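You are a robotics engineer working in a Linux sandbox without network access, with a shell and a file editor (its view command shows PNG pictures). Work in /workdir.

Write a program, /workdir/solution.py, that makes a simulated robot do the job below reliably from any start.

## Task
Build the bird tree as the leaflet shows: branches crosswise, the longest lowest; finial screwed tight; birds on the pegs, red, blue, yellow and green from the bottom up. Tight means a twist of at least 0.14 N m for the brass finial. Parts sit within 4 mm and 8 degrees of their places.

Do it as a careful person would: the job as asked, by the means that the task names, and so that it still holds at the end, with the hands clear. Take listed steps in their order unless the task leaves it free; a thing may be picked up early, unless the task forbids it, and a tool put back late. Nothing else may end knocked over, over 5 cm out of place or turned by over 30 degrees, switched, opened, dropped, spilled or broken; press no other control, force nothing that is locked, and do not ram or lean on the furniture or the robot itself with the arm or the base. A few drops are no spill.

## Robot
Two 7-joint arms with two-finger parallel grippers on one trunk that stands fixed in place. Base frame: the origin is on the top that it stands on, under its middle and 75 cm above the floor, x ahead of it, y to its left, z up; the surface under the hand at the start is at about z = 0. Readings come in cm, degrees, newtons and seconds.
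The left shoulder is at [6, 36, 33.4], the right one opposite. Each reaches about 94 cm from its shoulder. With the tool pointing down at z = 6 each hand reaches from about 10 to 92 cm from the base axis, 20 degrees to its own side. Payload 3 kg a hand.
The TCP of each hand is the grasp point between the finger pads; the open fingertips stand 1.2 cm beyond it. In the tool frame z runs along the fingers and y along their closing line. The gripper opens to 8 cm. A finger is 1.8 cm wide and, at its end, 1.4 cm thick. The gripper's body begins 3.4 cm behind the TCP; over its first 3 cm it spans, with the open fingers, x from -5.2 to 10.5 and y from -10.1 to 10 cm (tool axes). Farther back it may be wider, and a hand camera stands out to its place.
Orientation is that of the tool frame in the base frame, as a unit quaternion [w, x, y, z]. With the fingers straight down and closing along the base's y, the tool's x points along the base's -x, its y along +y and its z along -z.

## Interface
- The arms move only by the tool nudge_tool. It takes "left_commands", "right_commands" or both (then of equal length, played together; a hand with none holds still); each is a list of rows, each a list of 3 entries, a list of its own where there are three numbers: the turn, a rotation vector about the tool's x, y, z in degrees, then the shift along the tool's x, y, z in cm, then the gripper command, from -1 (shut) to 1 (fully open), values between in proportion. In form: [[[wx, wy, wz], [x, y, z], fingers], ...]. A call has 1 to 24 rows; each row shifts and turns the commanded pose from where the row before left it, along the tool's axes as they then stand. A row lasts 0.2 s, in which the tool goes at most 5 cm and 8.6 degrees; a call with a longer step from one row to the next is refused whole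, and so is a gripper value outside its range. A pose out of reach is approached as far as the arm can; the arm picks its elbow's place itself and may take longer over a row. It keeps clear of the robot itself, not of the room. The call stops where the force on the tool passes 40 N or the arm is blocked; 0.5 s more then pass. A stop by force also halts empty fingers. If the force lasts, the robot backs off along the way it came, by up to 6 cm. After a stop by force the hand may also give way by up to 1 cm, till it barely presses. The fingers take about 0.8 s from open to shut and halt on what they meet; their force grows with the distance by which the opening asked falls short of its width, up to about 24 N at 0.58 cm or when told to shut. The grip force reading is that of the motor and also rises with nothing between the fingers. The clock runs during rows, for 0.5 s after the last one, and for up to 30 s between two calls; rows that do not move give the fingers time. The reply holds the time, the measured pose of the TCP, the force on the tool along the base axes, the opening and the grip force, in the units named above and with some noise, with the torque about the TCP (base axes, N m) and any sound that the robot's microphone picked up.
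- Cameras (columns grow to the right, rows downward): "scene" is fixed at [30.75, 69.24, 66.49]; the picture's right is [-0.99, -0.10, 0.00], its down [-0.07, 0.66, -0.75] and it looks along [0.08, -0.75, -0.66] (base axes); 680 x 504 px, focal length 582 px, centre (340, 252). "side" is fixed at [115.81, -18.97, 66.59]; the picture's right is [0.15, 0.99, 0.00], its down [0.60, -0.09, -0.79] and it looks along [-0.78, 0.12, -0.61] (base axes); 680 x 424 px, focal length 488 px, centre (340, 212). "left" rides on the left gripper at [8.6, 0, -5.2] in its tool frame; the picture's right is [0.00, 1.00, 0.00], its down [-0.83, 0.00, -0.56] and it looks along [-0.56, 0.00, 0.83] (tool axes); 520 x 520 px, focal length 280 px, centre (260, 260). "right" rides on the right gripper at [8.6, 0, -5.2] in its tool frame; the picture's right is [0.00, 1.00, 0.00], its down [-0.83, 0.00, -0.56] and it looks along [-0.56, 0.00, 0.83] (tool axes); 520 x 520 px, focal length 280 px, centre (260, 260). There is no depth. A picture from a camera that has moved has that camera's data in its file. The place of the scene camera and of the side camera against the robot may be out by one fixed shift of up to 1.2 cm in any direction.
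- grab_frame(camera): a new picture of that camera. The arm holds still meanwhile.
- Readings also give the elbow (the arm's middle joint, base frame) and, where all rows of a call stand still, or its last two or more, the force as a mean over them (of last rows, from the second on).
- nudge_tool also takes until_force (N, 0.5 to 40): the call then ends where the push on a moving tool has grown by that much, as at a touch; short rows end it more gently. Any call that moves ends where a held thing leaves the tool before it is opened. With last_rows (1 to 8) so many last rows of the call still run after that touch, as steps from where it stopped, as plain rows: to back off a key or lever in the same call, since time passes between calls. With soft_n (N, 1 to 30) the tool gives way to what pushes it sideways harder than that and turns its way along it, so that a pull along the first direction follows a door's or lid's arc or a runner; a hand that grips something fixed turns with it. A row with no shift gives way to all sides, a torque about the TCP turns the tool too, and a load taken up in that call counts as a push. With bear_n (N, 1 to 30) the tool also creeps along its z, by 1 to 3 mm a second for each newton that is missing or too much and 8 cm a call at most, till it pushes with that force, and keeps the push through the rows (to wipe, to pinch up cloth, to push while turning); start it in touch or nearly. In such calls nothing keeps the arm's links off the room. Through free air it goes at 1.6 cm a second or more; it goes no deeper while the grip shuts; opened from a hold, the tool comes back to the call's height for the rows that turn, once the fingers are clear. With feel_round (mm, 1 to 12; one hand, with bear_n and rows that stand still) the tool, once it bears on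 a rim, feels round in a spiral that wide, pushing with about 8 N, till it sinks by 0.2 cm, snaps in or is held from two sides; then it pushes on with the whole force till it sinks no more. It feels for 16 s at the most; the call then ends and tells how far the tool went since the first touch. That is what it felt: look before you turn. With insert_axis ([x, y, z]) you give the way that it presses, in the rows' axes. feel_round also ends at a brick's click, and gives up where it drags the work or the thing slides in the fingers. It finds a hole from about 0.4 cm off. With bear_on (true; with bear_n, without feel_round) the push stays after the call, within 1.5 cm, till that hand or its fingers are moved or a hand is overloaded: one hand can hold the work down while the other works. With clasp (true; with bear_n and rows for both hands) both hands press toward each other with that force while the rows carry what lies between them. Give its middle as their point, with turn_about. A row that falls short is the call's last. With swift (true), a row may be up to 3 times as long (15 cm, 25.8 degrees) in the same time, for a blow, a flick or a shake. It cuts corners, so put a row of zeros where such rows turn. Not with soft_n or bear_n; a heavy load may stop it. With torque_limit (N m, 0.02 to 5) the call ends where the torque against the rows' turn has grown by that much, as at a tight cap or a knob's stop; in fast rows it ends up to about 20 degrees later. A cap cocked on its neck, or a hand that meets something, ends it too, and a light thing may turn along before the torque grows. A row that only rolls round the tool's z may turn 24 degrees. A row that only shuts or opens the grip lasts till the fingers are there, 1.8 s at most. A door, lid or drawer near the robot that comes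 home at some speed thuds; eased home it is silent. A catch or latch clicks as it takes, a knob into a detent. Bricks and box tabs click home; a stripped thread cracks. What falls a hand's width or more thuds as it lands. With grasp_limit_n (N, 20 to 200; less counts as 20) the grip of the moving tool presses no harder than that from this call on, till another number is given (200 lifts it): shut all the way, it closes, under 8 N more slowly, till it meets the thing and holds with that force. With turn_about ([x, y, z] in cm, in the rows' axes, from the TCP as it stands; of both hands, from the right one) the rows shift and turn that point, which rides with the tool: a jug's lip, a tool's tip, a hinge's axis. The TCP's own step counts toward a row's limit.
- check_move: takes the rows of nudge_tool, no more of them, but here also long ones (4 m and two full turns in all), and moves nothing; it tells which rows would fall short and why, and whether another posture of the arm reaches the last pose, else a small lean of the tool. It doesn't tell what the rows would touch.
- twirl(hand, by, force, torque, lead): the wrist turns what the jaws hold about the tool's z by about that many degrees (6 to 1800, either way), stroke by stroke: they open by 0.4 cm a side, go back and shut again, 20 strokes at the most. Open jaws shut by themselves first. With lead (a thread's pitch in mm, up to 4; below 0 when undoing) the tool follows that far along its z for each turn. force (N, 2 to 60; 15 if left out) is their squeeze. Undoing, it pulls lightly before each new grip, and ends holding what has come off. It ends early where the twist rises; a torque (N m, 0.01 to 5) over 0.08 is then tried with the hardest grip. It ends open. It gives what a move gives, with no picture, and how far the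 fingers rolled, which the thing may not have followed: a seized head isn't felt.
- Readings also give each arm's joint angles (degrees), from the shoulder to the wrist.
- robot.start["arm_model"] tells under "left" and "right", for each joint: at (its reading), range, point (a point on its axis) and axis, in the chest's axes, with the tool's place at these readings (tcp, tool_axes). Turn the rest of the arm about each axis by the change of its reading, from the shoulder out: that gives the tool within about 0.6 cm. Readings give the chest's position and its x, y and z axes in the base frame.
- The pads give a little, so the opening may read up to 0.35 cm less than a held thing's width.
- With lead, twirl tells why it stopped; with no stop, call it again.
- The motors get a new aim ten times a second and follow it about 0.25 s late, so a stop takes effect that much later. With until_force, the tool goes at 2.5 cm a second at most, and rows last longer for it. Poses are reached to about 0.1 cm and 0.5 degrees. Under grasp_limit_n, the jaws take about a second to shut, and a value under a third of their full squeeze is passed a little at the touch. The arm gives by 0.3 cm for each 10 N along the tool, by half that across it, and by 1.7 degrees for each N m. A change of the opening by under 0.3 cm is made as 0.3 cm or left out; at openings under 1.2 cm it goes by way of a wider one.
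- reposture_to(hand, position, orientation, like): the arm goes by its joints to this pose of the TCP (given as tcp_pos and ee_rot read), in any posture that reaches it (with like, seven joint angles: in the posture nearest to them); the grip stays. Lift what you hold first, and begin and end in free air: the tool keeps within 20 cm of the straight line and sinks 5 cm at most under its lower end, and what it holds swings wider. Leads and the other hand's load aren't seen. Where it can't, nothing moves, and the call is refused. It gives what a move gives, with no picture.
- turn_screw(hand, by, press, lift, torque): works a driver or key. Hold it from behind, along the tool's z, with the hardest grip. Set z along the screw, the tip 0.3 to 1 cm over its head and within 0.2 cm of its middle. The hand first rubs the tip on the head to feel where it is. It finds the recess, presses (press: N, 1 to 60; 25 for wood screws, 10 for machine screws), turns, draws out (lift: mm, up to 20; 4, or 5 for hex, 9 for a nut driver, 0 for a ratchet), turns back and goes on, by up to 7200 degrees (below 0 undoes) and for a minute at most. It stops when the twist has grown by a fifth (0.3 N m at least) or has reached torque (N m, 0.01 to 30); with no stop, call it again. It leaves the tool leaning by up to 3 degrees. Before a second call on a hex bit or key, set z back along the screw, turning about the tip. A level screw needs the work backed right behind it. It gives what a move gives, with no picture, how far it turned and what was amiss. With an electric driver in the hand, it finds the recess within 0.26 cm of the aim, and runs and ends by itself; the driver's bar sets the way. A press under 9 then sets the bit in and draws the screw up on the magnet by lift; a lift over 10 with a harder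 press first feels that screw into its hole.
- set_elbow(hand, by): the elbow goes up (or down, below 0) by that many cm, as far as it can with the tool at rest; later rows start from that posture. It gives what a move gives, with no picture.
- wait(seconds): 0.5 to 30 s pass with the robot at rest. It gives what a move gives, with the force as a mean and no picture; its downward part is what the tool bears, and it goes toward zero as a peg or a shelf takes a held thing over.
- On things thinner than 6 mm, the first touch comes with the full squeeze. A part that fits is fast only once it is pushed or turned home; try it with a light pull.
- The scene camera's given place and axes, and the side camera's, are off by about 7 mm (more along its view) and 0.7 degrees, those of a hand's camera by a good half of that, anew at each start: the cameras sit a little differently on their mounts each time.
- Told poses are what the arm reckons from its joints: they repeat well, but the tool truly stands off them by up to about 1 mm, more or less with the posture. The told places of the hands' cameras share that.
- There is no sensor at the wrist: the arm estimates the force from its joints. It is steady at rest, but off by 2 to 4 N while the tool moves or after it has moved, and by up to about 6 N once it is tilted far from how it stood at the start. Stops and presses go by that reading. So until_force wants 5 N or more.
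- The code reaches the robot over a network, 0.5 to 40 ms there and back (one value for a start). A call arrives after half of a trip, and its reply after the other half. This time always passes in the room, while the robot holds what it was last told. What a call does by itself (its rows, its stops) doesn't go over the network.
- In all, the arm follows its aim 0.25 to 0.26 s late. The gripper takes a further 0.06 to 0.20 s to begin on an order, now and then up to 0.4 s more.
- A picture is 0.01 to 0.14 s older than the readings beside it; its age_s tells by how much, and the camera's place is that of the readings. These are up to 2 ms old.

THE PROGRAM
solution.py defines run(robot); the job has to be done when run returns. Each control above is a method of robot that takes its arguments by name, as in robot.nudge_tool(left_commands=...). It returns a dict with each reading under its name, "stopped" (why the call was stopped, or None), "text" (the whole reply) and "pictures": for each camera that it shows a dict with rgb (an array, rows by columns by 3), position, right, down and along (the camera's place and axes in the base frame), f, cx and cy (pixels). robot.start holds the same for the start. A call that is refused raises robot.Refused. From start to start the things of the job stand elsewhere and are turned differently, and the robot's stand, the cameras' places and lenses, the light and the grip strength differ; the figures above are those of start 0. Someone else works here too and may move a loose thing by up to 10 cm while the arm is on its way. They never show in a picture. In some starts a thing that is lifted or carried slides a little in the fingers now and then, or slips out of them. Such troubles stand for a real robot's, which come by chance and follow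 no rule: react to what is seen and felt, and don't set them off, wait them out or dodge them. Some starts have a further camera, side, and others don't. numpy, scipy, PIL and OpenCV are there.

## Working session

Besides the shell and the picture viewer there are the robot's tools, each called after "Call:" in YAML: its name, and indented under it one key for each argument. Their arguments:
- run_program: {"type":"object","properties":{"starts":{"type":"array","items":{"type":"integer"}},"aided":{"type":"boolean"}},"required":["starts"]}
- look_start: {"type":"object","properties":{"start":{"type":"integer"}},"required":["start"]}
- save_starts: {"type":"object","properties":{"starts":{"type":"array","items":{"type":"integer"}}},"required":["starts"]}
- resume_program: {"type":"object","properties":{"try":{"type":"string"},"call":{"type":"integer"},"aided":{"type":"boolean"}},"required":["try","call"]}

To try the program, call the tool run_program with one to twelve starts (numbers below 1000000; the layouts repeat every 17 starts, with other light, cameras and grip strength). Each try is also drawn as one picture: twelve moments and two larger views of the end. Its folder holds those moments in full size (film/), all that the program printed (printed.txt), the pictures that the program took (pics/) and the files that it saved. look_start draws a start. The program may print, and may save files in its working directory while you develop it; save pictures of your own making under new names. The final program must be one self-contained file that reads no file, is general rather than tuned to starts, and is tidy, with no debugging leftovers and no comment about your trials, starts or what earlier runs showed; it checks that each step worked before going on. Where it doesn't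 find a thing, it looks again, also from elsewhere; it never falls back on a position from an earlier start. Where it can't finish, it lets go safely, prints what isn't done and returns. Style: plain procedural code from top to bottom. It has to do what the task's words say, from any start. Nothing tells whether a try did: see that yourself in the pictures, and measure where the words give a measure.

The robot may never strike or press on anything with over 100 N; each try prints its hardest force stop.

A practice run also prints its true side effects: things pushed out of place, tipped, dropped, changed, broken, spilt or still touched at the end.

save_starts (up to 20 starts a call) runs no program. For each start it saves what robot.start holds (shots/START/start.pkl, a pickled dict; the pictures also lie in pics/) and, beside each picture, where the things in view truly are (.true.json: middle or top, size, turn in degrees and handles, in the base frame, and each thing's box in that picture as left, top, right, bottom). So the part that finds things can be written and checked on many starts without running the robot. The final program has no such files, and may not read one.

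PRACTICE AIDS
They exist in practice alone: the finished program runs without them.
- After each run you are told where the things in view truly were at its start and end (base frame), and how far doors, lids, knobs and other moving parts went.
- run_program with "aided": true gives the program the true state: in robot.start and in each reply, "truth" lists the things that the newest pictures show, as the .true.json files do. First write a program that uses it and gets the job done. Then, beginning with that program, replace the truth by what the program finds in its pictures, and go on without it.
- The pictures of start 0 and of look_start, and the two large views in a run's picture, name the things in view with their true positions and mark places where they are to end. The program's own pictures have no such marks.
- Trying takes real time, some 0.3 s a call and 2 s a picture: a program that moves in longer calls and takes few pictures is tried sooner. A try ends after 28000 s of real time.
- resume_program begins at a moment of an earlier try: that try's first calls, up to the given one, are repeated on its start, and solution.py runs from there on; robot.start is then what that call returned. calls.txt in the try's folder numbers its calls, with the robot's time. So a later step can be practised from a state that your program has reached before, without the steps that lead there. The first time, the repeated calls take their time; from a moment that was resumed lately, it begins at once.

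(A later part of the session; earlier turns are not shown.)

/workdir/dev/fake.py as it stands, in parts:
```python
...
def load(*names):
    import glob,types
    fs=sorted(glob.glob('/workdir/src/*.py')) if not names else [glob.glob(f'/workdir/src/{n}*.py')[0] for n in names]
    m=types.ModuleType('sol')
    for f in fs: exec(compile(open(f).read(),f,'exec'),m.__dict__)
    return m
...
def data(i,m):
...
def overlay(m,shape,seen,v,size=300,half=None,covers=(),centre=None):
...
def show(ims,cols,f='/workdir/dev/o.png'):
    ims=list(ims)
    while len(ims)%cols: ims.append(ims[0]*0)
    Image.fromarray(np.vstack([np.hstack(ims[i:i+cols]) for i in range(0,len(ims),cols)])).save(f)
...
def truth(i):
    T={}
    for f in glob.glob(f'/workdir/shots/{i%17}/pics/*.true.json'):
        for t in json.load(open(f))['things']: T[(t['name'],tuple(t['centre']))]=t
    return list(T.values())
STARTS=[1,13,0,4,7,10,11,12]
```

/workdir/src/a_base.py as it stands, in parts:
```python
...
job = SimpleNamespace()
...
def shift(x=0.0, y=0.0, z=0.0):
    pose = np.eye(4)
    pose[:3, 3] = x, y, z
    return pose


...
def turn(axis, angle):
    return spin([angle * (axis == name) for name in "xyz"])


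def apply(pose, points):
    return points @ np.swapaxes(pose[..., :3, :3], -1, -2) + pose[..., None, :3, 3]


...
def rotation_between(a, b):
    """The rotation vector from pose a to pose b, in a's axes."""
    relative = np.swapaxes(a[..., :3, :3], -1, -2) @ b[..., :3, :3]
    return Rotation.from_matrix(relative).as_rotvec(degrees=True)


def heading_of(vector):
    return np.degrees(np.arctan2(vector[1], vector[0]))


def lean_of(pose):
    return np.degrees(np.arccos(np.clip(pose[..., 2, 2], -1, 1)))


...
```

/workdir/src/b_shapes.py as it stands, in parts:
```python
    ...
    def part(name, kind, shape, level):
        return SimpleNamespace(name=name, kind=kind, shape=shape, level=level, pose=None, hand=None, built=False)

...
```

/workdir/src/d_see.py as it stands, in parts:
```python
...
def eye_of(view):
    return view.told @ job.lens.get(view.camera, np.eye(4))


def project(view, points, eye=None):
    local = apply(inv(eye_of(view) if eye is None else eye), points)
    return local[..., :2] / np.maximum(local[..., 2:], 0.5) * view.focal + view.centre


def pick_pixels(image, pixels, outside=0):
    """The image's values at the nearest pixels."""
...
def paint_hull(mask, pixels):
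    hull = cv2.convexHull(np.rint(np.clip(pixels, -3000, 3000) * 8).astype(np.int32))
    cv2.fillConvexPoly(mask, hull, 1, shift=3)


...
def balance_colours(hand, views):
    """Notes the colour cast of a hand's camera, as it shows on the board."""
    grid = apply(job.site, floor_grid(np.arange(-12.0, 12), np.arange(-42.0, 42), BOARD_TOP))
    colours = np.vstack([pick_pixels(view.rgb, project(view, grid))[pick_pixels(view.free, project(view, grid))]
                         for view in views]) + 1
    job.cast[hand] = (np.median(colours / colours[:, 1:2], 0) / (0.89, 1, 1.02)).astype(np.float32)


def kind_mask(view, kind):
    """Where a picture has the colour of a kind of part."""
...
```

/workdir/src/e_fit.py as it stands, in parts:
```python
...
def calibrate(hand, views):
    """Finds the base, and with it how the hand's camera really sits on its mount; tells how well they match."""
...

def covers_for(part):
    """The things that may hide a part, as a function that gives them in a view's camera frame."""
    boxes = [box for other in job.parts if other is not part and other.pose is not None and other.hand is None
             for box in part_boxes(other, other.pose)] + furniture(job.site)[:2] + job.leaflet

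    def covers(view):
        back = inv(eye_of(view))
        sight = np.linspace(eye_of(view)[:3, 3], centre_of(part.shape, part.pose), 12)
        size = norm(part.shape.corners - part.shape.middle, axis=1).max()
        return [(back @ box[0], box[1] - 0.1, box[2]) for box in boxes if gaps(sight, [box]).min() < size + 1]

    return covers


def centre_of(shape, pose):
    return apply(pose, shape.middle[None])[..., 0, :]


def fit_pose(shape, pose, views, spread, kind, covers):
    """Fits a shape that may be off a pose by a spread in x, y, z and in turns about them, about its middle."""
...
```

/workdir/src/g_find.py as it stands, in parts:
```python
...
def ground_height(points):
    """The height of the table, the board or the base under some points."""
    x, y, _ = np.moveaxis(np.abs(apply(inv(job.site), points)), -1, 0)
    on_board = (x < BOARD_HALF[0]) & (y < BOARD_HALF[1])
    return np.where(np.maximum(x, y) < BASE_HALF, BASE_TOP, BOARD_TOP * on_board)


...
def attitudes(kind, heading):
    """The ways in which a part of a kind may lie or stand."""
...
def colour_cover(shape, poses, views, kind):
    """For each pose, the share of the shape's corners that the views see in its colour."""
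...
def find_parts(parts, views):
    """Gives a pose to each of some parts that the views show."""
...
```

```bash
cd /workdir; cat src/f_survey.py src/g_find.py; cat dev/x1.py dev/fake.py dev/t.py
```

```text
# ---------------------------------------------------------------- looking around

def view_poses(target, distance, headings, tilts):
    """Tool poses that show a point in the clear part of the hand's picture."""
    spot = CAMERA_MOUNT[:3, 3] + distance * turn("y", -20)[:3, 2]
    return np.array([shift(*target) @ pointing(heading, tilt) @ shift(*-spot) for heading in headings for tilt in tilts])


def open_poses(hand, poses):
    """The postures for some poses and their costs, infinite where the hand has no room."""
    postures, cost = best_postures(hand, poses)
    cost[least_gap(poses, carried_points(hand), obstacles(hand)) < 2] = np.inf
    return postures, cost


def look_from(hand, poses, extra_cost=0):
    """A picture from the easiest of some poses, or None if none can be reached."""
    park(HANDS[hand == "left"])
    postures, cost = open_poses(hand, poses)
    cost += extra_cost
    for k in np.argsort(cost)[:4]:
        if np.isfinite(cost[k]):
            try:
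                travel(hand, poses[k], postures[k])
                return look(hand)
            except Setback:
                continue
    return None


def views_of_base(hand):
    """Pictures of the base with the hand turned in as many different ways as come easily."""
    poses = view_poses(job.site[:3, 3] + (0, 0, BASE_TOP), 22, range(0, 360, 30), (-55, -20, 18))
    park(HANDS[hand == "left"])
    postures, cost = open_poses(hand, poses)
    chosen = [cost.argmin()]
    for _ in range(7):
        apart = np.min([norm(rotation_between(poses[k], poses), axis=1) for k in chosen], 0)
        chosen.append((apart - 20 * cost).argmax())
    views = []
    while chosen:
        k = min(chosen, key=lambda k: np.abs(postures[k] - posture(hand)).max())
        chosen.remove(k)
        views.append(look_from(hand, poses[k:k + 1]))
    return [view for view in views if view is not None]


def handiest(point):
    """The hands in the order of how easily they get above a point."""
    return sorted(HANDS, key=lambda hand: abs(norm(point[:2] - (6, 36 if hand == "left" else -36)) - 50))


def views_of_table(spots, distance):
    """Pictures looking down on some points of the table."""
    views = []
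    for spot in sorted(spots, key=lambda spot: handiest(spot)[0]):
        poses = view_poses(spot, distance, range(0, 360, 30), (-20, -32, -8))
        for hand in handiest(spot):
            view = look_from(hand, poses, np.tile((0, 0.5, 0.5), 12))
            if view is not None:
                views.append(view)
                break
    return views


# ---------------------------------------------------------------- finding the parts

GRID_STEP = 0.4


def ground_height(points):
    """The height of the table, the board or the base under some points."""
    x, y, _ = np.moveaxis(np.abs(apply(inv(job.site), points)), -1, 0)
    on_board = (x < BOARD_HALF[0]) & (y < BOARD_HALF[1])
    return np.where(np.maximum(x, y) < BASE_HALF, BASE_TOP, BOARD_TOP * on_board)


def locate_leaflet(views):
    """Finds the leaning leaflet by the lines that frame its pictures, and notes it as an obstacle."""
    across, up = np.linspace(-20, 20, 40), np.linspace(1.5, 28.5, 24)
    lines = [(0, y, z) for y in across for z in (0.8, 9.7, 18.5, 27.2)]
    lines += [(0, y, z) for y in (-20.2, -10.1, 0, 10.1, 20.2) for z in up if z < 27 and (z > 9.7 or y < -10 or y > 20)]
    lines = apply(turn("y", -30), np.array(lines))
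    ink = []
    for view in views:
        grey = view.rgb.mean(2)
        paper = cv2.morphologyEx(grey, cv2.MORPH_CLOSE, np.ones((7, 7), np.uint8))
        ink.append(np.clip((paper - grey) / 15, 0, 1) * (paper > np.percentile(grey, 65)) * view.free)
    best = np.array([-17.5, -7.0, 0.0])
    for blur, reach, steps in ((2.5, (5, 13, 7), (21, 41, 11)), (1.0, (0.6, 0.8, 1.2), (9, 9, 9))):
        trials = np.array(list(product(*(np.linspace(b - r, b + r, n) for b, r, n in zip(best, reach, steps)))))
        frames = np.array([job.site @ shift(x, y) @ turn("z", heading) for x, y, heading in trials])
        points = apply(frames, lines)
        match = sum(pick_pixels(cv2.GaussianBlur(marks.astype(np.float32), (0, 0), blur), project(view, points)).mean(1)
                    for view, marks in zip(views, ink))
        best, frame = trials[match.argmax()], frames[match.argmax()]
    job.leaflet = [block((-3, -21.4, -1), (0.3, 21.4, 30.5), frame @ turn("y", -30))]
    return best, match.max()


def top_view(views, kind, height):
    """A grid over the table, at a height above the ground, and how much of a kind's colour the views see there."""
    grid = floor_grid(np.arange(-40, 22, GRID_STEP), np.arange(-60, 59, GRID_STEP), 0)
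    grid = apply(job.site, grid)
    grid[..., 2] = ground_height(grid) + height
    seen, coloured = np.zeros((2, *grid.shape[:2]))
    for view in views:
        free = view.free.astype(np.uint8)
        for part in job.parts:
            if part.pose is not None and (part.built or part.kind == kind):
                for piece in part.shape.pieces:
                    hide = np.zeros_like(free)
                    paint_hull(hide, project(view, apply(part.pose, piece)))
                    free &= 1 - hide
        pixels = project(view, grid)
        weight = pick_pixels(free, pixels) * (25 / norm(grid - eye_of(view)[:3, 3], axis=2)) ** 3
        seen += weight
        coloured += weight * pick_pixels(kind_mask(view, kind), pixels)
    return grid, (coloured / (seen + 0.15)).astype(np.float32)


def likely_places(grid, colour, outline, count):
    """The places and headings where a patch of colour best matches a part's outline, a bar with round ends."""
    half, radius = outline
    ticks = GRID_STEP * np.arange(-int((half + radius + 2) / GRID_STEP), int((half + radius + 2) / GRID_STEP) + 1)
    headings = np.arange(0, 180, 4) if half else [0]
    matches = []
    for heading in headings:
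        along, across, _ = np.moveaxis(np.abs(apply(turn("z", -heading), floor_grid(ticks, ticks, 0))), -1, 0)
        beyond = np.hypot(np.maximum(along - half, 0), across) - radius
        inside, around = beyond < 0, (beyond > 0.5) & (beyond < 1.6)
        zones = [inside, inside & (along >= half - 1), around, around & (along >= half) & (across < radius)]
        weights = sum(sign * zone / zone.sum() for sign, zone in zip((0.5, 0.5, -0.5, -0.5), zones))
        matches.append(cv2.filter2D(colour, -1, weights.astype(np.float32)))
    match, best = np.max(matches, 0), np.argmax(matches, 0)
    places = []
    while len(places) < count and match.max() > 0.17:
        peak = np.unravel_index(match.argmax(), match.shape)
        places.append((grid[peak], headings[best[peak]] + heading_of(job.site[:, 0])))
        match[norm((grid - grid[peak])[..., :2], axis=2) < 2.2 + half / 4] = 0
    return places


def attitudes(kind, heading):
    """The ways in which a part of a kind may lie or stand."""
    if kind == "stem":
        return [turn("z", heading + flip) @ turn("y", 90) for flip in (0, 180)]
    if kind == "branch":
        return [turn("z", heading) @ turn("x", roll) for roll in (0, -25, 25, -55, 55, -90, 90, 180)]
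    rolls = range(0, 360, 30) if kind in BIRD_COLOURS else [0]
    return [turn("z", roll) for roll in rolls] + \
           [turn("z", toward) @ turn("y", lean) @ turn("z", roll)
            for lean in ((30, 60, 90) if kind == "spacer" else (50, 100)) for toward in range(0, 360, 24) for roll in rolls]


def colour_cover(shape, poses, views, kind):
    """For each pose, the share of the shape's corners that the views see in its colour."""
    points = np.vstack([piece.mean(0) + 0.85 * (piece[::len(piece) // 25 + 1] - piece.mean(0)) for piece in shape.pieces])
    seen, coloured = np.zeros((2, len(poses)))
    for view in views:
        pixels = project(view, apply(poses, points))
        free = pick_pixels(view.free, pixels)
        seen += free.sum(1)
        coloured += (free & pick_pixels(kind_mask(view, kind), pixels)).sum(1)
    return coloured / (seen + 1)


def settled(part, pose, views, spread):
    """A loose part's fitted pose and match; one that stands nearly flat on the ground is taken to stand flat."""
    part.pose = pose
    covers = covers_for(part)
    pose, quality = fit_pose(part.shape, pose, views, spread, part.kind, covers)
    if part.kind == "spacer" and lean_of(pose) > 90:
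        pose = pose @ shift(z=SPACER_HEIGHT) @ turn("x", 180)
    flat = shift(*centre_of(part.shape, pose)) @ turn("z", heading_of(pose[:, 0])) @ shift(*-part.shape.middle)
    if lean_of(pose) < (2.5 if part.kind == "branch" else 12):
        flat, flat_quality = fit_pose(part.shape, flat, views, (0.1, 0.1, 0.1, 0, 0, 2), part.kind, covers)
        if flat_quality > 0.9 * quality:
            pose, quality = flat, flat_quality
    part.pose = None
    return pose, quality


def fit_at(part, place, heading, views):
    """The best fit of a part at a place, from the attitudes that cover its colour best, and its match."""
    shape = part.shape
    views = [view for view in views if pick_pixels(view.free, project(view, place[None]))[0]]
    views = sorted(views, key=lambda view: norm(eye_of(view)[:3, 3] - place))[:4]
    poses = np.array([attitude @ shift(*-shape.middle) for attitude in attitudes(part.kind, heading)])
    steps = np.array(list(product((-0.35, 0, 0.35), (-0.35, 0, 0.35), [0])))
    poses = np.array([shift(*(place + step)) @ poses for step in steps])
    corners = apply(poses, shape.corners[::len(shape.corners) // 100 + 1])
    poses[..., 2, 3] += (ground_height(corners) - corners[..., 2]).max(-1) + 0.7 * (part.kind == "stem")
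    cover = colour_cover(shape, poses.reshape(-1, 4, 4), views, part.kind).reshape(len(steps), -1)
    poses = poses[cover.argmax(0), np.arange(cover.shape[1])]
    cover = cover.max(0) + 0.04 * (lean_of(poses) < 1)
    long = shape.outline[0] > 0
    best = (None, 0.0)
    for k in np.argsort(-cover)[:5] if len(views) > 1 else ():
        spread = (0.25, 0.25, 0.35, 2.5, 2.5, 2) if long else (0.2, 0.2, 0.25, 9, 9, 9)
        pose, quality = settled(part, poses[k], views, spread)
        quality *= np.sqrt(colour_cover(shape, pose[None], views, part.kind)[0])
        best = max(best, (pose, quality), key=lambda fit: fit[1])
    return best


def find_parts(parts, views):
    """Gives a pose to each of some parts that the views show."""
    fits = []
    for kind, shape in {(part.kind, id(part.shape)): (part.kind, part.shape) for part in parts}.values():
        alike = [part for part in parts if part.kind == kind and part.shape is shape]
        grid, colour = top_view(views, kind, {"branch": 0.6, "stem": 1.2}.get(kind, 1.4))
        for place, heading in likely_places(grid, colour, shape.outline, len(alike) + 2):
            fits.append((*fit_at(alike[0], place, heading, views), alike))
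    job.debug_fits = fits
    for pose, quality, alike in sorted(fits, key=lambda fit: -fit[1]):
        free = [part for part in alike if part.pose is None]
        if free and quality > 0.3:
            taken = [box for part in job.parts if part.pose is not None for box in part_boxes(part, part.pose)]
            if gaps(centre_of(free[0].shape, pose)[None], taken)[0] > 0.3:
                free[0].pose, free[0].quality = pose, quality


import pickle,time
def part_boxes(part,pose): return []
def slim(v): return {k:(x.astype(np.float16) if k=='rgb' else x) for k,x in vars(v).items() if k!='kinds'}
def run(robot):
    wake_up(robot)
    t0=time.time()
    job.site,s=locate_board([as_view(c,p) for c,p in robot.start['pictures'].items()])
    job.unseen=[block((-25,-50,-5),(25,50,5),job.site),block((-10,-37,0),(0,23,31),job.site@shift(-14.5)@turn('y',-30))]
    _call=call
    def lcall(c,**k):
        t=time.time();t1=job.now['time'];r=_call(c,**k)
        if c=='reposture_to' and (r['stopped'] or np.abs(posture(k['hand'])-k['like']).max()>10):
            h=k['hand'];print(c,h,'dq',np.abs(posture(h)-k['like']).max().round(1),'dp',(np.array(r[h+'_tcp_pos'])-k['position']).round(2),'sim',round(r['time']-t1,1),'real',round(time.time()-t,1),r['stopped'],np.round(k['like']))
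        return r
    globals()['call']=lcall
    for h in HANDS: park(h)
    D={'site':job.site}
    D['over']=[slim(look(c)) for c in robot.start['pictures']]
    for h in HANDS: D['base_'+h]=[slim(v) for v in views_of_base(h)]
    spots=[apply(job.site,np.array([[x,y,0.]]))[0] for y in (-36,-18,0,18,36) for x in (-9,11)]
    D['table']=[slim(v) for v in views_of_table(spots,28)]
    pickle.dump(D,open('data.pkl','wb'))
    print('real',time.time()-t0,'sim',job.now['time'])
import pickle,sys,importlib.util,subprocess,numpy as np
class Refused(Exception): pass
class Fake:
    Refused=Refused
    def __init__(s,i): s.start=pickle.load(open(f'/workdir/shots/{i}/start.pkl','rb'))
def load(*names):
    import glob,types
    fs=sorted(glob.glob('/workdir/src/*.py')) if not names else [glob.glob(f'/workdir/src/{n}*.py')[0] for n in names]
    m=types.ModuleType('sol')
    for f in fs: exec(compile(open(f).read(),f,'exec'),m.__dict__)
    return m
import glob,types
def data(i,m):
    "loads survey data of start i into module m's job; returns dict of view lists"
    f=sorted(glob.glob(f'/workdir/runs/*_start{i}/data.pkl'))[-1]
    D=pickle.load(open(f,'rb'));r=Fake(i%17);m.wake_up(r);m.job.site=D.pop('site')
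    for k in D: D[k]=[types.SimpleNamespace(**{**v,'rgb':v['rgb'].astype(np.float32),'kinds':{}}) for v in D[k]]
    for vs in D.values():
        for v in vs:
            if v.camera in m.HANDS:
                t=v.told@np.linalg.inv(m.CAMERA_MOUNT);t[:3,3]=v.tool[:3,3];v.tool=t;v.told=t@m.CAMERA_MOUNT
    return D
import cv2
from PIL import Image
def logviews(m,run):
    out=[]
    for tag,cam,r in pickle.load(open(f'/workdir/runs/{run}/log.pkl','rb')):
        p=r['pictures'][cam];R=np.stack([p['right'],p['down'],p['along']],1)@m.CAMERA_MOUNT[:3,:3].T
        m.job.now[cam+'_tcp_pos']=p['position']-R@m.CAMERA_MOUNT[:3,3]-{'left':np.array([.08,-.055,0]),'right':np.array([-.07,-.06,.03])}.get(cam,0)
        v=m.as_view(cam,r['pictures'][cam]);v.tag=tag;out.append(v)
    return out
def overlay(m,shape,seen,v,size=300,half=None,covers=(),centre=None):
    c=m.apply(seen,(shape.corners.mean(0) if centre is None else np.array(centre))[None])[0]
    if half is None: half=np.linalg.norm(shape.corners-shape.corners.mean(0),axis=1).max()*1.25
    x=m.project(v,c[None],np.eye(4))[0];w=half/max(c[2],1)*v.focal;k=size/2/w
    A=np.array([[k,0,size/2-k*x[0]],[0,k,size/2-k*x[1]]])
    im=cv2.warpAffine(v.rgb,A,(size,size),flags=cv2.INTER_CUBIC);im=(255*(np.clip(im,0,255)/255)**.75).astype(np.uint8)
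    p,n,wt,o=m.visible_edges(shape,v,seen,covers)
    for q,oo in zip(m.project(v,p,np.linalg.inv(seen))@A[:,:2].T+A[:,2],o):
        cv2.circle(im,tuple(int(a) for a in np.rint(q*8)),5,(0,255,255) if oo else (255,0,255),-1,cv2.LINE_AA,3)
    return im
def show(ims,cols,f='/workdir/dev/o.png'):
    ims=list(ims)
    while len(ims)%cols: ims.append(ims[0]*0)
    Image.fromarray(np.vstack([np.hstack(ims[i:i+cols]) for i in range(0,len(ims),cols)])).save(f)
import json
def truth(i):
    T={}
    for f in glob.glob(f'/workdir/shots/{i%17}/pics/*.true.json'):
        for t in json.load(open(f))['things']: T[(t['name'],tuple(t['centre']))]=t
    return list(T.values())
STARTS=[1,13,0,4,7,10,11,12]
import sys,time;sys.path.insert(0,'/workdir/dev')
from fake import *
np.set_printoptions(precision=2,suppress=True,linewidth=170)
m=load();O=[]
for i in ([int(a) for a in sys.argv[1:]] or STARTS):
    D=data(i,m)
    for h in m.HANDS: m.calibrate(h,D['base_'+h]);m.balance_colours(h,D['base_'+h])
    V=D['table']+D['base_left']+D['base_right']
    t=time.time();lf=m.locate_leaflet(D['table']+D['over'][1:3]);t1=time.time()
    m.job.parts=m.kit();m.find_parts(m.job.parts,V);print(i,'leaflet',lf[0],round(lf[1],2),'t',round(t1-t,1),round(time.time()-t1,1))
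    T=truth(i);s=''
    for p in m.job.parts:
        if p.pose is None: s+=f' [{p.name} MISSING]';continue
        c=m.apply(p.pose,np.array([[-.39,0,1.86]]))[0] if p.kind in m.BIRD_COLOURS else m.centre_of(p.shape,p.pose)
        t=min(T,key=lambda t:np.linalg.norm(c[:2]-t['centre'][:2]));e=np.linalg.norm(c[:2]-t['centre'][:2])
        l=m.lean_of(p.pose);dy=(m.heading_of(p.pose[:,0])-t['yaw']+90+180)%360-180 if p.kind in m.BIRD_COLOURS and l<5 else 0
        s+=f" {p.kind[:3]} {p.quality:.2f}"+(f" e{e:.1f}" if .25<e and p.name not in('finial','15 cm branch') else '')+(f" l{l:.0f}/{t.get('tilt')}" if l>3 or (e<1 and t.get('tilt',0)>3) else '')+(f" y{dy:.0f}" if abs(dy)>6 else '')+';'
    print(s);print('   rejected',sorted([(round(float(q),2),a[0].kind[:3]) for P,q,a in m.job.debug_fits if not any(p.pose is P for p in a)])[::-1][:7])
```

```bash
cd /workdir; ls start0/pics; cat shots/0/pics/000_scene.true.json | head -c 5000
```

```text
000_left.json
000_left.png
000_right.json
000_right.png
000_scene.json
000_scene.png
000_side.json
000_side.png
{"time_s": 0.0, "things": [{"name": "square tree stem", "centre": [53.5, -29.9, 2.5], "size": [1.2, 1.2, 20.0], "yaw": -32.0, "tilt": 90, "foot_top_z": [1.9, 3.1], "box": [239, 136, 299, 182]}, {"name": "wooden spacer", "centre": [48.6, 14.7, 1.4], "size": [3.0, 3.0, 3.2], "yaw": -45.0, "tilt": 90, "foot_top_z": [-0.6, 3.3], "box": [233, 318, 263, 346]}, {"name": "perching bird", "centre": [26.1, 0.2, 3.1], "size": [2.7, 3.6, 3.7], "yaw": 110.0, "tilt": 0, "foot_top_z": [1.2, 4.9], "box": [391, 258, 414, 280]}, {"name": "perching bird", "centre": [22.8, 14.8, 3.1], "size": [2.7, 3.6, 3.7], "yaw": 160.0, "tilt": 0, "foot_top_z": [1.2, 4.9], "box": [414, 327, 436, 355]}, {"name": "perching bird", "centre": [9.6, 15.9, 3.1], "size":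 [2.7, 3.6, 3.7], "yaw": 112.0, "tilt": 0, "foot_top_z": [1.2, 4.9], "box": [507, 342, 535, 367]}, {"name": "wooden spacer", "centre": [33.2, 20.4, 2.8], "size": [3.0, 3.0, 3.2], "yaw": -52.0, "tilt": 0, "foot_top_z": [1.2, 4.4], "box": [339, 350, 362, 382]}, {"name": "long branch", "centre": [59.3, -20.7, 2.2], "size": [20.0, 2.8, 1.9], "yaw": 135.0, "tilt": 0, "foot_top_z": [1.2, 3.1], "box": [201, 160, 263, 214]}, {"name": "perching bird", "centre": [24.4, 5.9, 3.1], "size": [2.7, 3.6, 3.7], "yaw": 134.0, "tilt": 0, "foot_top_z": [1.2, 4.9], "box": [402, 285, 424, 308]}, {"name": "longest branch", "centre": [59.4, -28.3, 2.2], "size": [23.0, 2.8, 1.9], "yaw": 135.0, "tilt": 0, "foot_top_z": [1.2, 3.1], "box": [207, 138, 274, 194]}, {"name": "wooden spacer", "centre": [18.2, 25.0, 2.8], "size": [3.0, 3.0, 3.2], "yaw": 161.0, "tilt": 0, "foot_top_z": [1.2, 4.4], "box": [450, 387, 477, 421]}, {"name": "perching bird", "centre": [33.9, 12.1, 3.1], "size": [2.7, 3.6, 3.7], "yaw": 51.0, "tilt": 0, "foot_top_z": [1.2, 4.9], "box": [338, 305, 361, 331]}, {"name": "perching bird", "centre": [5.7, 11.4, 1.9], "size": [2.7, 3.6, 3.7], "yaw": -58.0, "tilt": 0, "foot_top_z": [0.0, 3.7], "box": [531, 323, 555, 348]}, {"name": "perching bird", "centre": [17.0, 9.3, 3.1], "size": [2.7, 3.6, 3.7], "yaw": 124.0, "tilt": 0, "foot_top_z": [1.2, 4.9], "box": [452, 304, 476, 328]}, {"name": "wooden spacer", "centre": [25.4, 31.3, 2.8], "size": [3.0, 3.0, 3.2], "yaw": 140.0, "tilt": 0, "foot_top_z": [1.2, 4.4], "box": [394, 425, 421, 461]}, {"name": "shortest branch", "centre": [58.2, 2.7, 1.0], "size": [12.0, 2.8, 1.9], "yaw": 128.0, "tilt": 0, "foot_top_z": [0.0, 1.9], "box": [187, 251, 225, 300]}, {"name": "perching bird", "centre": [31.8, 6.1, 3.1], "size": [2.7, 3.6, 3.7], "yaw": 74.0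, "tilt": 0, "foot_top_z": [1.2, 4.9], "box": [353, 279, 378, 303]}]}
```

View /workdir/start0/pics/000_scene.png

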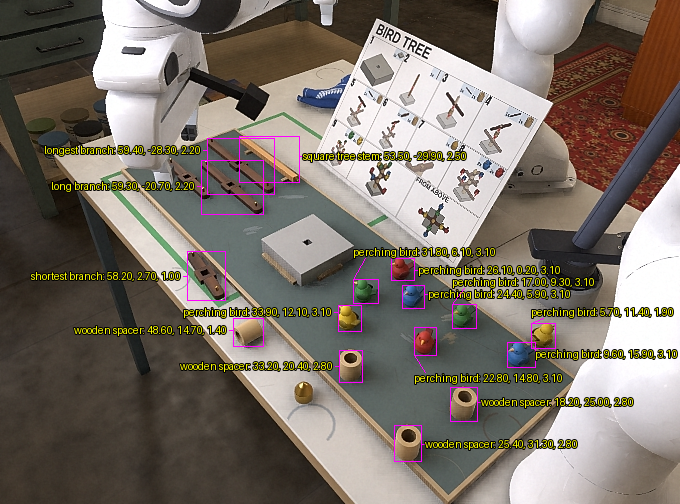

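```bash
cd /workdir; cat > dev/t3.py <<'EOF'
import sys,time;sys.path.insert(0,'/workdir/dev')
from fake import *
np.set_printoptions(precision=2,suppress=True,linewidth=170)
m=load();i=int(sys.argv[1])
D=data(i,m)
for h in m.HANDS: m.calibrate(h,D['base_'+h]);m.balance_colours(h,D['base_'+h])
V=D['table']+D['base_left']+D['base_right']
m.job.parts=m.kit()
bird=m.job.parts[-1].shape
ims=[]
for t in [t for t in truth(i) if 'bird' in t['name'] and t['tilt']==0][:6]:
    P=m.shift(*t['centre'])@m.turn('z',t['yaw']-90)@m.shift(.39,0,-1.86)
    c=np.array(t['centre'])
    vs=[v for v in V if m.pick_pixels(v.free,m.project(v,c[None]))[0]]
    vs=sorted(vs,key=lambda v:np.linalg.norm(m.eye_of(v)[:3,3]-c))[:4]
    kind=max(m.BIRD_COLOURS,key=lambda k:m.colour_cover(bird,P[None],vs,k)[0])
    Q,q=m.fit_pose(bird,P,vs,(.2,.2,.2,0,0,9),kind,lambda v:())
    print(kind,t['centre'],[round(float(np.linalg.norm(m.eye_of(v)[:3,3]-c))) for v in vs],'q',round(q,2),'d',(Q[:3,3]-P[:3,3]),m.rotation_between(P,Q),'cover',m.colour_cover(bird,np.array([P,Q]),vs,kind))
    for v in vs: ims.append(overlay(m,bird,np.linalg.inv(m.eye_of(v))@Q,v,230))
    while len(ims)%4: ims.append(ims[0]*0)
show(ims,8)
EOF
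python dev/t3.py 1
```

```text
red [43.0, -0.5, 3.1] [25, 26, 30, 30] q 0.5 d [ 0.15 -0.01  0.07] [ 0.    0.   -0.36] cover [0.78 0.76]
red [49.2, 9.9, 3.1] [27, 28, 31, 31] q 0.56 d [ 0.04  0.03 -0.03] [0.   0.   0.26] cover [0.76 0.76]
blue [58.6, 17.4, 3.1] [26, 30, 31, 41] q 0.51 d [-0.06 -0.   -0.04] [0.   0.   0.69] cover [0.84 0.84]
blue [65.8, -1.8, 3.1] [21, 26, 29, 30] q 0.53 d [ 0.17  0.05 -0.13] [0.  0.  0.1] cover [0.73 0.75]
yellow [57.8, 7.7, 3.1] [27, 29, 30, 31] q 0.59 d [ 0.    0.15 -0.04] [0.   0.   1.66] cover [0.84 0.86]
yellow [47.6, 24.8, 3.1] [26, 31, 54, 58] q 0.53 d [ 0.   -0.02 -0.01] [0.  0.  0.6] cover [0.83 0.83]
```

View /workdir/dev/o.png

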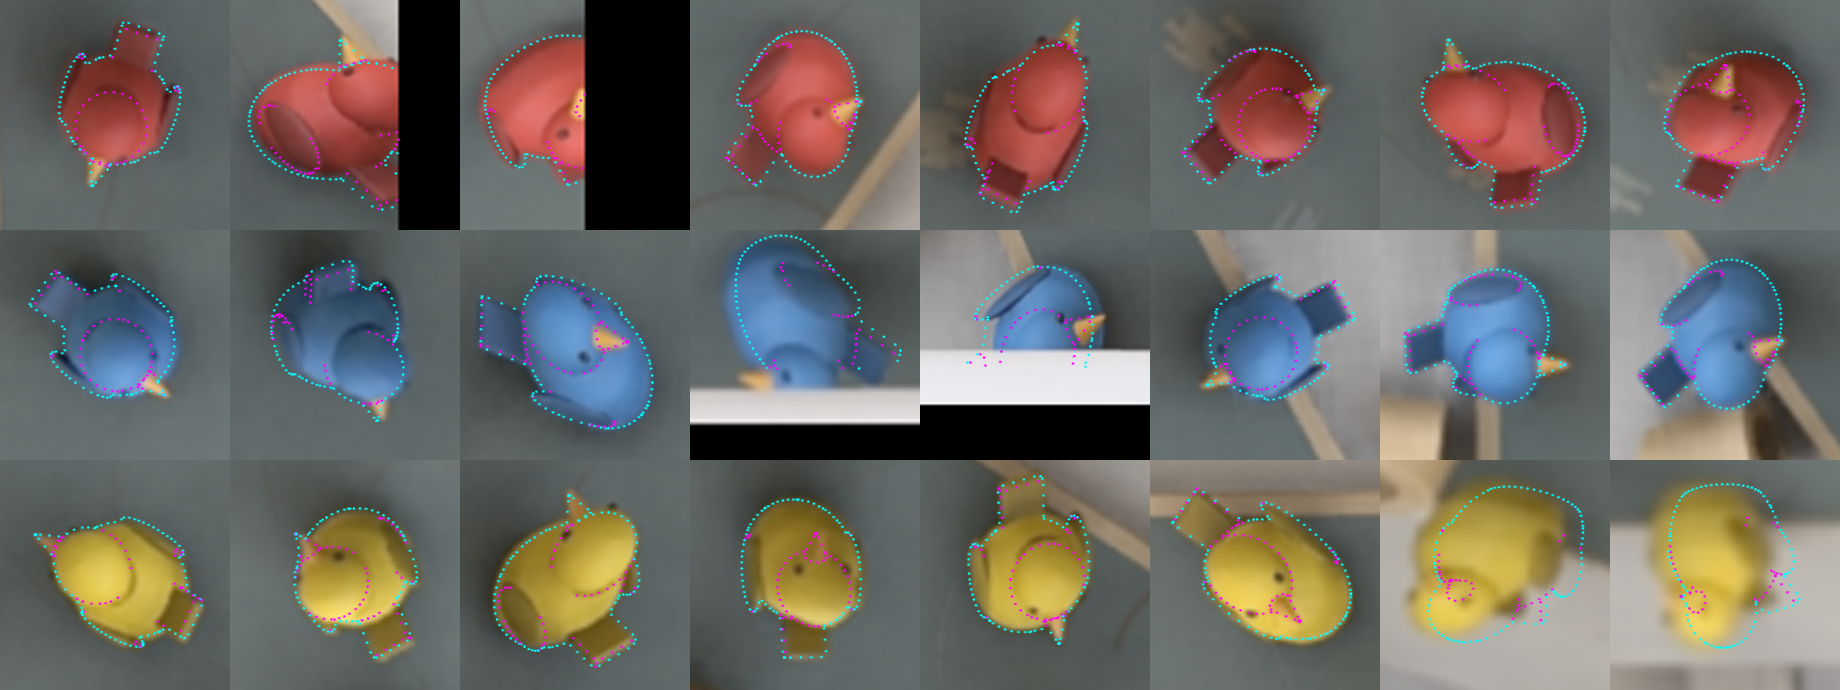

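```bash
cd /workdir; cat > dev/t4.py <<'EOF'
import sys,time;sys.path.insert(0,'/workdir/dev')
from fake import *
np.set_printoptions(precision=2,suppress=True,linewidth=170)
m=load()
for i in range(17):
    print(i,[(t['name'].split()[-1][:4] if 'branch' not in t['name'] else t['name'][:8],t['tilt'],t['centre'][2]) for t in truth(i) if t.get('tilt',0)>2 and 'stem' not in t['name']])
for i in STARTS[:5]:
  for mode in (0,1):
    D=data(i,m);s=''
    for h in m.HANDS:
        vs=D['base_'+h]
        q=m.calibrate(h,vs)
        if mode:
            ex=[v for v in D['table']+D['over'] if v.camera==h and m.pick_pixels(v.free,m.project(v,m.apply(m.job.site,np.array([[0,0,4.]]))))[0]]
            q=m.calibrate(h,vs+ex);s+=str(len(ex))
        L=m.job.lens[h];s+=f" {h[0]} q{q:.2f} t{L[:3,3]} r{m.rotation_between(np.eye(4),L)} site{m.job.site[:2,3]} {m.heading_of(m.job.site[:,0]):.1f}"
    print(i,s)
EOF
python dev/t4.py
```

```text
0 [('spac', 90, 1.4)]
1 [('spac', 90, 1.4), ('spac', 90, 1.4)]
2 [('bird', 93, 1.1), ('bird', 93, 1.1), ('shortest', 9, 1.9)]
3 [('bird', 93, 1.1), ('spac', 25, 2.1)]
4 []
5 [('spac', 90, 1.4)]
6 [('bird', 93, 1.6)]
7 [('bird', 93, 1.7), ('shortest', 12, 1.6)]
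8 []
9 [('spac', 90, 1.4), ('spac', 90, 1.4), ('bird', 93, 1.4)]
10 [('spac', 90, 1.4), ('bird', 107, 1.1), ('shortest', 90, 1.4)]
11 [('spac', 90, 1.4), ('spac', 64, 2.0)]
12 [('bird', 107, 1.1)]
13 [('spac', 90, 1.4), ('shortest', 10, 1.8), ('bird', 93, 1.4)]
14 [('bird', 93, 1.6), ('bird', 93, 1.6)]
15 [('spac', 90, 1.4), ('shortest', 24, 1.5)]
16 [('bird', 93, 1.4), ('bird', 93, 1.7)]
1  l q0.92 t[-0.15 -0.21 -0.62] r[-0.13 -0.14 -0.27] site[ 52.56 -16.95] 0.4 r q0.85 t[-0.06  0.23  0.31] r[ 0.1  -0.39  0.31] site[ 52.58 -17.04] -0.3
1 2 l q0.92 t[-0.13 -0.22 -0.61] r[-0.15 -0.27  0.09] site[ 52.56 -16.94] 0.14 r q0.83 t[-0.14  0.26  0.3 ] r[ 0.16 -0.12  0.1 ] site[ 52.58 -17.04] -0.0
13  l q0.85 t[ 0.46  0.13 -0.93] r[-0.67 -0.64  0.24] site[42.11 -3.22] 44.7 r q0.88 t[-0.31 -0.1  -0.34] r[ 0.07  0.31 -0.1 ] site[42.08 -3.24] 45.1
13 2 l q0.86 t[ 0.4   0.14 -0.94] r[-0.64 -0.46  0.08] site[42.11 -3.22] 44.94 r q0.89 t[-0.3  -0.17 -0.37] r[-0.13  0.27 -0.04] site[42.08 -3.24] 45.1
0  l q0.91 t[-0.25  0.14 -0.62] r[ 0.39  0.16 -0.48] site[42.02 -3.24] 45.4 r q0.85 t[ 0.27 -0.21  0.09] r[ 0.4 -0.4 -0.1] site[42.06 -3.18] 45.0
0 2 l q0.91 t[-0.24  0.14 -0.63] r[ 0.36  0.04 -0.08] site[42.02 -3.23] 45.04 r q0.84 t[ 0.27 -0.24  0.06] r[ 0.32 -0.4  -0.13] site[42.06 -3.19] 45.0
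4  l q0.77 t[-0.06 -0.06 -0.2 ] r[0.02 0.03 0.45] site[ 52.44 -17.06] -0.5 r q0.89 t[ 0.19 -0.47 -0.88] r[-0.27  0.52  0.22] site[ 52.54 -16.98] -0.0
4 2 l q0.79 t[ 0.07 -0.01 -0.18] r[ 0.15 -0.18 -0.05] site[ 52.45 -17.06] -0.24 r q0.90 t[ 0.2  -0.47 -0.87] r[-0.25  0.5   0.13] site[ 52.54 -16.98] 0.0
7  l q0.88 t[ 0.11 -0.26 -0.04] r[0.09 0.16 0.07] site[ 52.51 -17.02] -0.1 r q0.74 t[ 0.16 -0.36  0.4 ] r[ 0.03 -0.95  0.31] site[ 52.51 -16.99] -0.7
7 2 l q0.88 t[ 0.17 -0.23 -0.03] r[0.18 0.02 0.02] site[ 52.52 -17.02] -0.14 r q0.73 t[-0.05 -0.4   0.36] r[-0.09 -0.26 -0.28] site[ 52.51 -17.  ] 0.1
```

```bash
cd /workdir; python - <<'EOF'
import re
s=open('src/g_find.py').read()
a=s.index('def attitudes(');
new='''def attitudes(kind, heading):
    """The ways in which a part of a kind may stand, and those in which it may lie or lean."""
    if kind == "stem":
        return [turn("z", heading) @ turn("y", 90)], [turn("z", heading + 180) @ turn("y", 90)]
    if kind == "branch":
        return [turn("z", heading)], [turn("z", heading) @ turn("x", roll) for roll in (-25, 25, -55, 55, -90, 90, 180)]
    rolls = range(0, 360, 30) if kind in BIRD_COLOURS else [0]
    leans = {"spacer": (25, 60, 90), "finial": (30, 90, 120)}.get(kind, (30, 97))
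    return [turn("z", roll) for roll in rolls], \\
           [turn("z", toward) @ turn("y", lean) @ turn("z", roll) for lean in leans for toward in range(0, 360, 24) for roll in rolls]


def colour_cover(shape, poses, views, kind):
    """For each pose, the share of the shape's outer points that the views see in its colour."""
    points = np.vstack([piece.mean(0) + 0.85 * (piece[::len(piece) // 12 + 1] - piece.mean(0)) for piece in shape.pieces[:3]])
    seen, coloured = np.zeros((2, len(poses)))
    for view in views:
        pixels = project(view, apply(poses, points))
        free = pick_pixels(view.free, pixels)
        seen += free.sum(1)
        coloured += (free & pick_pixels(kind_mask(view, kind), pixels)).sum(1)
    return coloured / (seen + 1)


def silhouette_match(shape, pose, views, kind):
    """How well the shape's silhouette and the patch of its colour there overlap, from 0 to 1."""
    shared, either = 0.0, 1.0
    for view in views:
        pieces = [project(view, apply(pose, piece)) for piece in shape.pieces]
        band = int(0.6 * view.focal / norm(centre_of(shape, pose) - eye_of(view)[:3, 3])) + 1
        left, top = np.maximum(np.vstack(pieces).min(0).astype(int) - band, 0)
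        right, bottom = np.maximum(np.vstack(pieces).max(0).astype(int) + band, 0)
        free, coloured = (image[top:bottom, left:right] for image in (view.free, kind_mask(view, kind)))
        if free.size:
            inside = np.zeros(free.shape, np.uint8)
            for piece in pieces:
                paint_hull(inside, piece - (left, top))
            near = cv2.dilate(inside, np.ones((2 * band + 1, 2 * band + 1), np.uint8)) > 0
            shared += (free & coloured & (inside > 0)).sum()
            either += (free & near & (coloured | (inside > 0))).sum()
    return shared / either


def settled(part, pose, views):
    """A loose part's pose, fitted from a guess on, and its match."""
    shape, covers = part.shape, covers_for(part, pose)
    spread = (0.25, 0.25, 0.3, 2.5, 2.5, 2) if shape.outline[0] else (0.2, 0.2, 0.2, 9, 9, 9)
    if lean_of(pose) < 0.1 and part.kind != "branch":
        spread = (0.2, 0.2, 0.1, 0, 0, 9)
    pose, quality = fit_pose(shape, pose, views, spread, part.kind, covers)
    if part.kind == "spacer" and lean_of(pose) > 90:
        pose = pose @ shift(z=SPACER_HEIGHT) @ turn("x", 180)
    return pose, np.sqrt(quality * silhouette_match(shape, pose, views, part.kind))


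def best_views(place, views):
    """The nearest views that show a place clearly."""
    around = place + 1.5 * np.array(list(product((-1, 1), (-1, 1), [0])))
    views = [view for view in views if pick_pixels(view.free, project(view, around)).mean() > 0.7]
    views.sort(key=lambda view: norm(eye_of(view)[:3, 3] - place))
    reach = [norm(eye_of(view)[:3, 3] - place) for view in views]
    return [view for k, view in enumerate(views[:3]) if k < 2 or reach[k] < 1.5 * reach[0]]


def fit_at(part, place, heading, views):
    """The best fit of a part at a place, from the attitudes that match its colour best, and its match."""
    shape, views = part.shape, best_views(place, views)
    steps = np.array(list(product((-0.35, 0, 0.35), (-0.35, 0, 0.35), [0])))
    fits = [(None, 0.0)]
    for group, doubt in zip(attitudes(part.kind, heading), (1, 1 if part.kind == "stem" else 0.96)):
        if len(views) > 1:
            poses = np.array([shift(*(place + step)) @ np.array(group) @ shift(*-shape.middle) for step in steps])
            corners = apply(poses, shape.corners[::len(shape.corners) // 100 + 1])
            poses[..., 2, 3] += (ground_height(corners) - corners[..., 2]).max(-1) + 0.7 * (part.kind == "stem")
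            cover = colour_cover(shape, poses.reshape(-1, 4, 4), views, part.kind).reshape(len(steps), -1)
            poses = poses[cover.argmax(0), np.arange(len(group))][np.argsort(-cover.max(0))[:20]]
            for pose in sorted(poses, key=lambda pose: -silhouette_match(shape, pose, views, part.kind))[:2 if doubt == 1 else 3]:
                pose, quality = settled(part, pose, views)
                fits.append((pose, quality * doubt))
    return max(fits, key=lambda fit: fit[1])


'''
b=s.index('def find_parts(')
s=s[:a]+new+s[b:]
open('src/g_find.py','w').write(s)
s=open('src/e_fit.py').read()
s=s.replace('def covers_for(part):','def covers_for(part, pose):').replace('centre_of(part.shape, part.pose), 12)','centre_of(part.shape, pose), 12)').replace('"""The things that may hide a part, as','"""The things that may hide a part at a pose, as')
open('src/e_fit.py','w').write(s)
s=open('dev/t.py').read()
s=s.replace("m.calibrate(h,D['base_'+h]);","m.calibrate(h,D['base_'+h]);m.calibrate(h,[v for v in D['base_'+h]+D['table']+D['over'] if v.camera==h]);")
open('dev/t.py','w').write(s)
EOF
python dev/t.py
```

```text
1 leaflet [-17.35  -7.65   2.3 ] 0.71 t 1.6 17.1
 ste 0.83 e0.5 l90/90; spa 0.84; bra 0.86; spa 0.83 l89/90; bra 0.85; spa 0.76 l90/90; bra 0.79; spa 0.72; bra 0.79; fin 0.79; red 0.81; red 0.79; blu 0.83; blu 0.69; yel 0.84; yel 0.83; gre 0.76; gre 0.76;
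   rejected [(0.72, 'bra'), (0.63, 'bra'), (0.62, 'fin'), (0.62, 'fin'), (0.61, 'ste'), (0.59, 'ste'), (0.59, 'bra')]
13 leaflet [-18.35  -9.6    0.9 ] 0.56 t 1.5 16.2
 ste 0.86 e0.5 l90/90; spa 0.80; bra 0.78; spa 0.74; bra 0.79; spa 0.72; bra 0.75; spa 0.71 l88/90; bra 0.67 l9/10; fin 0.75; red 0.77; red 0.73; blu 0.79; blu 0.78; yel 0.79; yel 0.73; gre 0.76; gre 0.69 l93/93;
   rejected [(0.7, 'bra'), (0.67, 'fin'), (0.67, 'bra'), (0.65, 'bra'), (0.62, 'fin'), (0.57, 'bra'), (0.55, 'bra')]
0 leaflet [-19.   -3.3  -3.9] 0.69 t 1.4 15.2
 ste 0.79 e0.4 l90/90; spa 0.78; bra 0.84; spa 0.78; bra 0.83; spa 0.76 l89/90; bra 0.79; spa 0.74; bra 0.75; fin 0.73; red 0.73; red 0.70; blu 0.68 l8/0; blu 0.66 l13/0; yel 0.78; yel 0.77; gre 0.75; gre 0.64 l6/0;
   rejected [(0.72, 'bra'), (0.71, 'bra'), (0.63, 'fin'), (0.62, 'fin'), (0.61, 'bra'), (0.61, 'bra'), (0.58, 'ste')]
4 leaflet [-17.2   -0.05   0.2 ] 0.83 t 1.5 16.0
 ste 0.84 e0.4 l90/90; spa 0.79; bra 0.85; spa 0.77; bra 0.83; spa 0.73; bra 0.77; spa 0.73; bra 0.66; fin 0.62 l95/0; red 0.76; red 0.72; blu 0.77; blu 0.73; yel 0.80; yel 0.78; gre 0.76; gre 0.72;
   rejected [(0.74, 'bra'), (0.64, 'fin'), (0.64, 'bra'), (0.64, 'bra'), (0.62, 'bra'), (0.6, 'ste'), (0.6, 'fin')]
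7 leaflet [-18.  -10.9  -0.3] 0.65 t 1.3 15.0
 ste 0.81 e0.4 l91/90; spa 0.79; bra 0.84; spa 0.79; bra 0.83; spa 0.78; bra 0.77; spa 0.76; bra 0.74 l12/12; fin 0.58 l31/0; red 0.77; red 0.69; blu 0.79; blu 0.77; yel 0.78; yel 0.77; gre 0.75; gre 0.62 e0.3 l92/93;
   rejected [(0.79, 'bra'), (0.62, 'fin'), (0.62, 'fin'), (0.62, 'bra'), (0.61, 'ste'), (0.57, 'bra'), (0.57, 'bra')]
10 leaflet [-18.5  -1.8   3.9] 0.6 t 1.3 15.0
 ste 0.83 e0.5 l90/90; spa 0.72; bra 0.82; spa 0.69; bra 0.83; spa 0.68; bra 0.75; spa 0.67 l89/90; [12 cm branch MISSING] fin 0.72; red 0.70; red 0.70; blu 0.74; blu 0.74; yel 0.78; yel 0.58 e0.9 l101/107; gre 0.73; gre 0.71;
   rejected [(0.7, 'bra'), (0.62, 'ste'), (0.62, 'fin'), (0.62, 'bra'), (0.58, 'bra'), (0.57, 'fin'), (0.57, 'bra')]
11 leaflet [-17.85   0.15   0.3 ] 0.72 t 1.4 16.8
 ste 0.87 e0.5 l90/90; spa 0.81; bra 0.82; spa 0.76; bra 0.85; spa 0.76 l66/64; bra 0.81; spa 0.73 l90/90; bra 0.81; fin 0.79; red 0.80; red 0.80; blu 0.82; blu 0.79; yel 0.79; yel 0.69 l10/0; gre 0.74; gre 0.50 e0.3 y-65;
   rejected [(0.73, 'bra'), (0.66, 'bra'), (0.65, 'ste'), (0.64, 'bra'), (0.62, 'ste'), (0.62, 'fin'), (0.62, 'fin')]
12 leaflet [-17.5  -8.1   0.6] 0.82 t 1.4 14.8
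 ste 0.89 e0.5 l90/90; spa 0.83; bra 0.85; spa 0.78; bra 0.87; spa 0.75; bra 0.80; spa 0.72; bra 0.82; fin 0.80; red 0.77; red 0.75; blu 0.75; blu 0.75; yel 0.78; yel 0.77 l107/107; gre 0.80; gre 0.74;
   rejected [(0.75, 'bra'), (0.69, 'bra'), (0.67, 'fin'), (0.64, 'ste'), (0.62, 'bra'), (0.57, 'fin'), (0.57, 'bra')]
```

```bash
cd /workdir; cat > dev/t3.py <<'EOF'
import sys,time;sys.path.insert(0,'/workdir/dev')
from fake import *
np.set_printoptions(precision=2,suppress=True,linewidth=170)
m=load();ims=[]
for i,name in [(4,'finial'),(7,'finial'),(10,'12 cm branch'),(10,'second yellow bird'),(11,'second green bird'),(0,'second blue bird')]:
    D=data(i,m)
    for h in m.HANDS: m.calibrate(h,D['base_'+h]);m.calibrate(h,[v for v in D['base_'+h]+D['table']+D['over'] if v.camera==h]);m.balance_colours(h,D['base_'+h])
    V=D['table']+D['base_left']+D['base_right']
    m.job.parts=m.kit();p=[p for p in m.job.parts if p.name==name][0]
    m.find_parts([q for q in m.job.parts if q.kind==p.kind or (p.kind=='finial' and q.kind=='yellow')],V)
    P=p.pose
    if P is None:
        t=[t for t in truth(i) if 'shortest' in t['name']][0];print(t)
        P=m.shift(*t['centre'])@m.turn('z',t['yaw'])
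        print([(m.centre_of(a[0].shape,Q),round(q,2),a[0].name) for Q,q,a in m.job.debug_fits if Q is not None and a[0].name==name])
    c=m.centre_of(p.shape,P);vs=m.best_views(c,V)
    print(i,name,m.apply(np.linalg.inv(m.job.site),c[None]),[round(float(np.linalg.norm(m.eye_of(v)[:3,3]-c))) for v in vs])
    for v in vs: ims.append(overlay(m,p.shape,np.linalg.inv(m.eye_of(v))@P,v,250,half=4 if 'br' not in name else 8))
    while len(ims)%3: ims.append(ims[0]*0)
show(ims,6)
EOF
python dev/t3.py
```

```text
4 finial [[14.92 15.49  1.15]] [27, 32, 33]
7 finial [[-16.61  16.55   1.3 ]] [28, 32, 34]
{'name': 'shortest branch', 'centre': [67.7, -45.1, 1.4], 'size': [12.0, 2.8, 1.9], 'yaw': -91.0, 'tilt': 90, 'foot_top_z': [0.0, 2.8], 'box': [0, 230, 31, 244]}
[(array([ 52.41, -37.97,   1.82]), np.float64(0.46), '12 cm branch'), (array([ 52.13, -45.54,   1.52]), np.float64(0.51), '12 cm branch'), (array([ 57.53, -47.51,   1.66]), np.float64(0.58), '12 cm branch')]
10 12 cm branch [[ 15.18 -28.05   1.9 ]] [26, 28, 36]
10 second yellow bird [[17.31 26.5   1.55]] [28, 29, 37]
11 second green bird [[-17.34  29.5    1.54]] [29, 30, 42]
0 second blue bird [[-9.09 36.34  2.61]] [25, 33]
```

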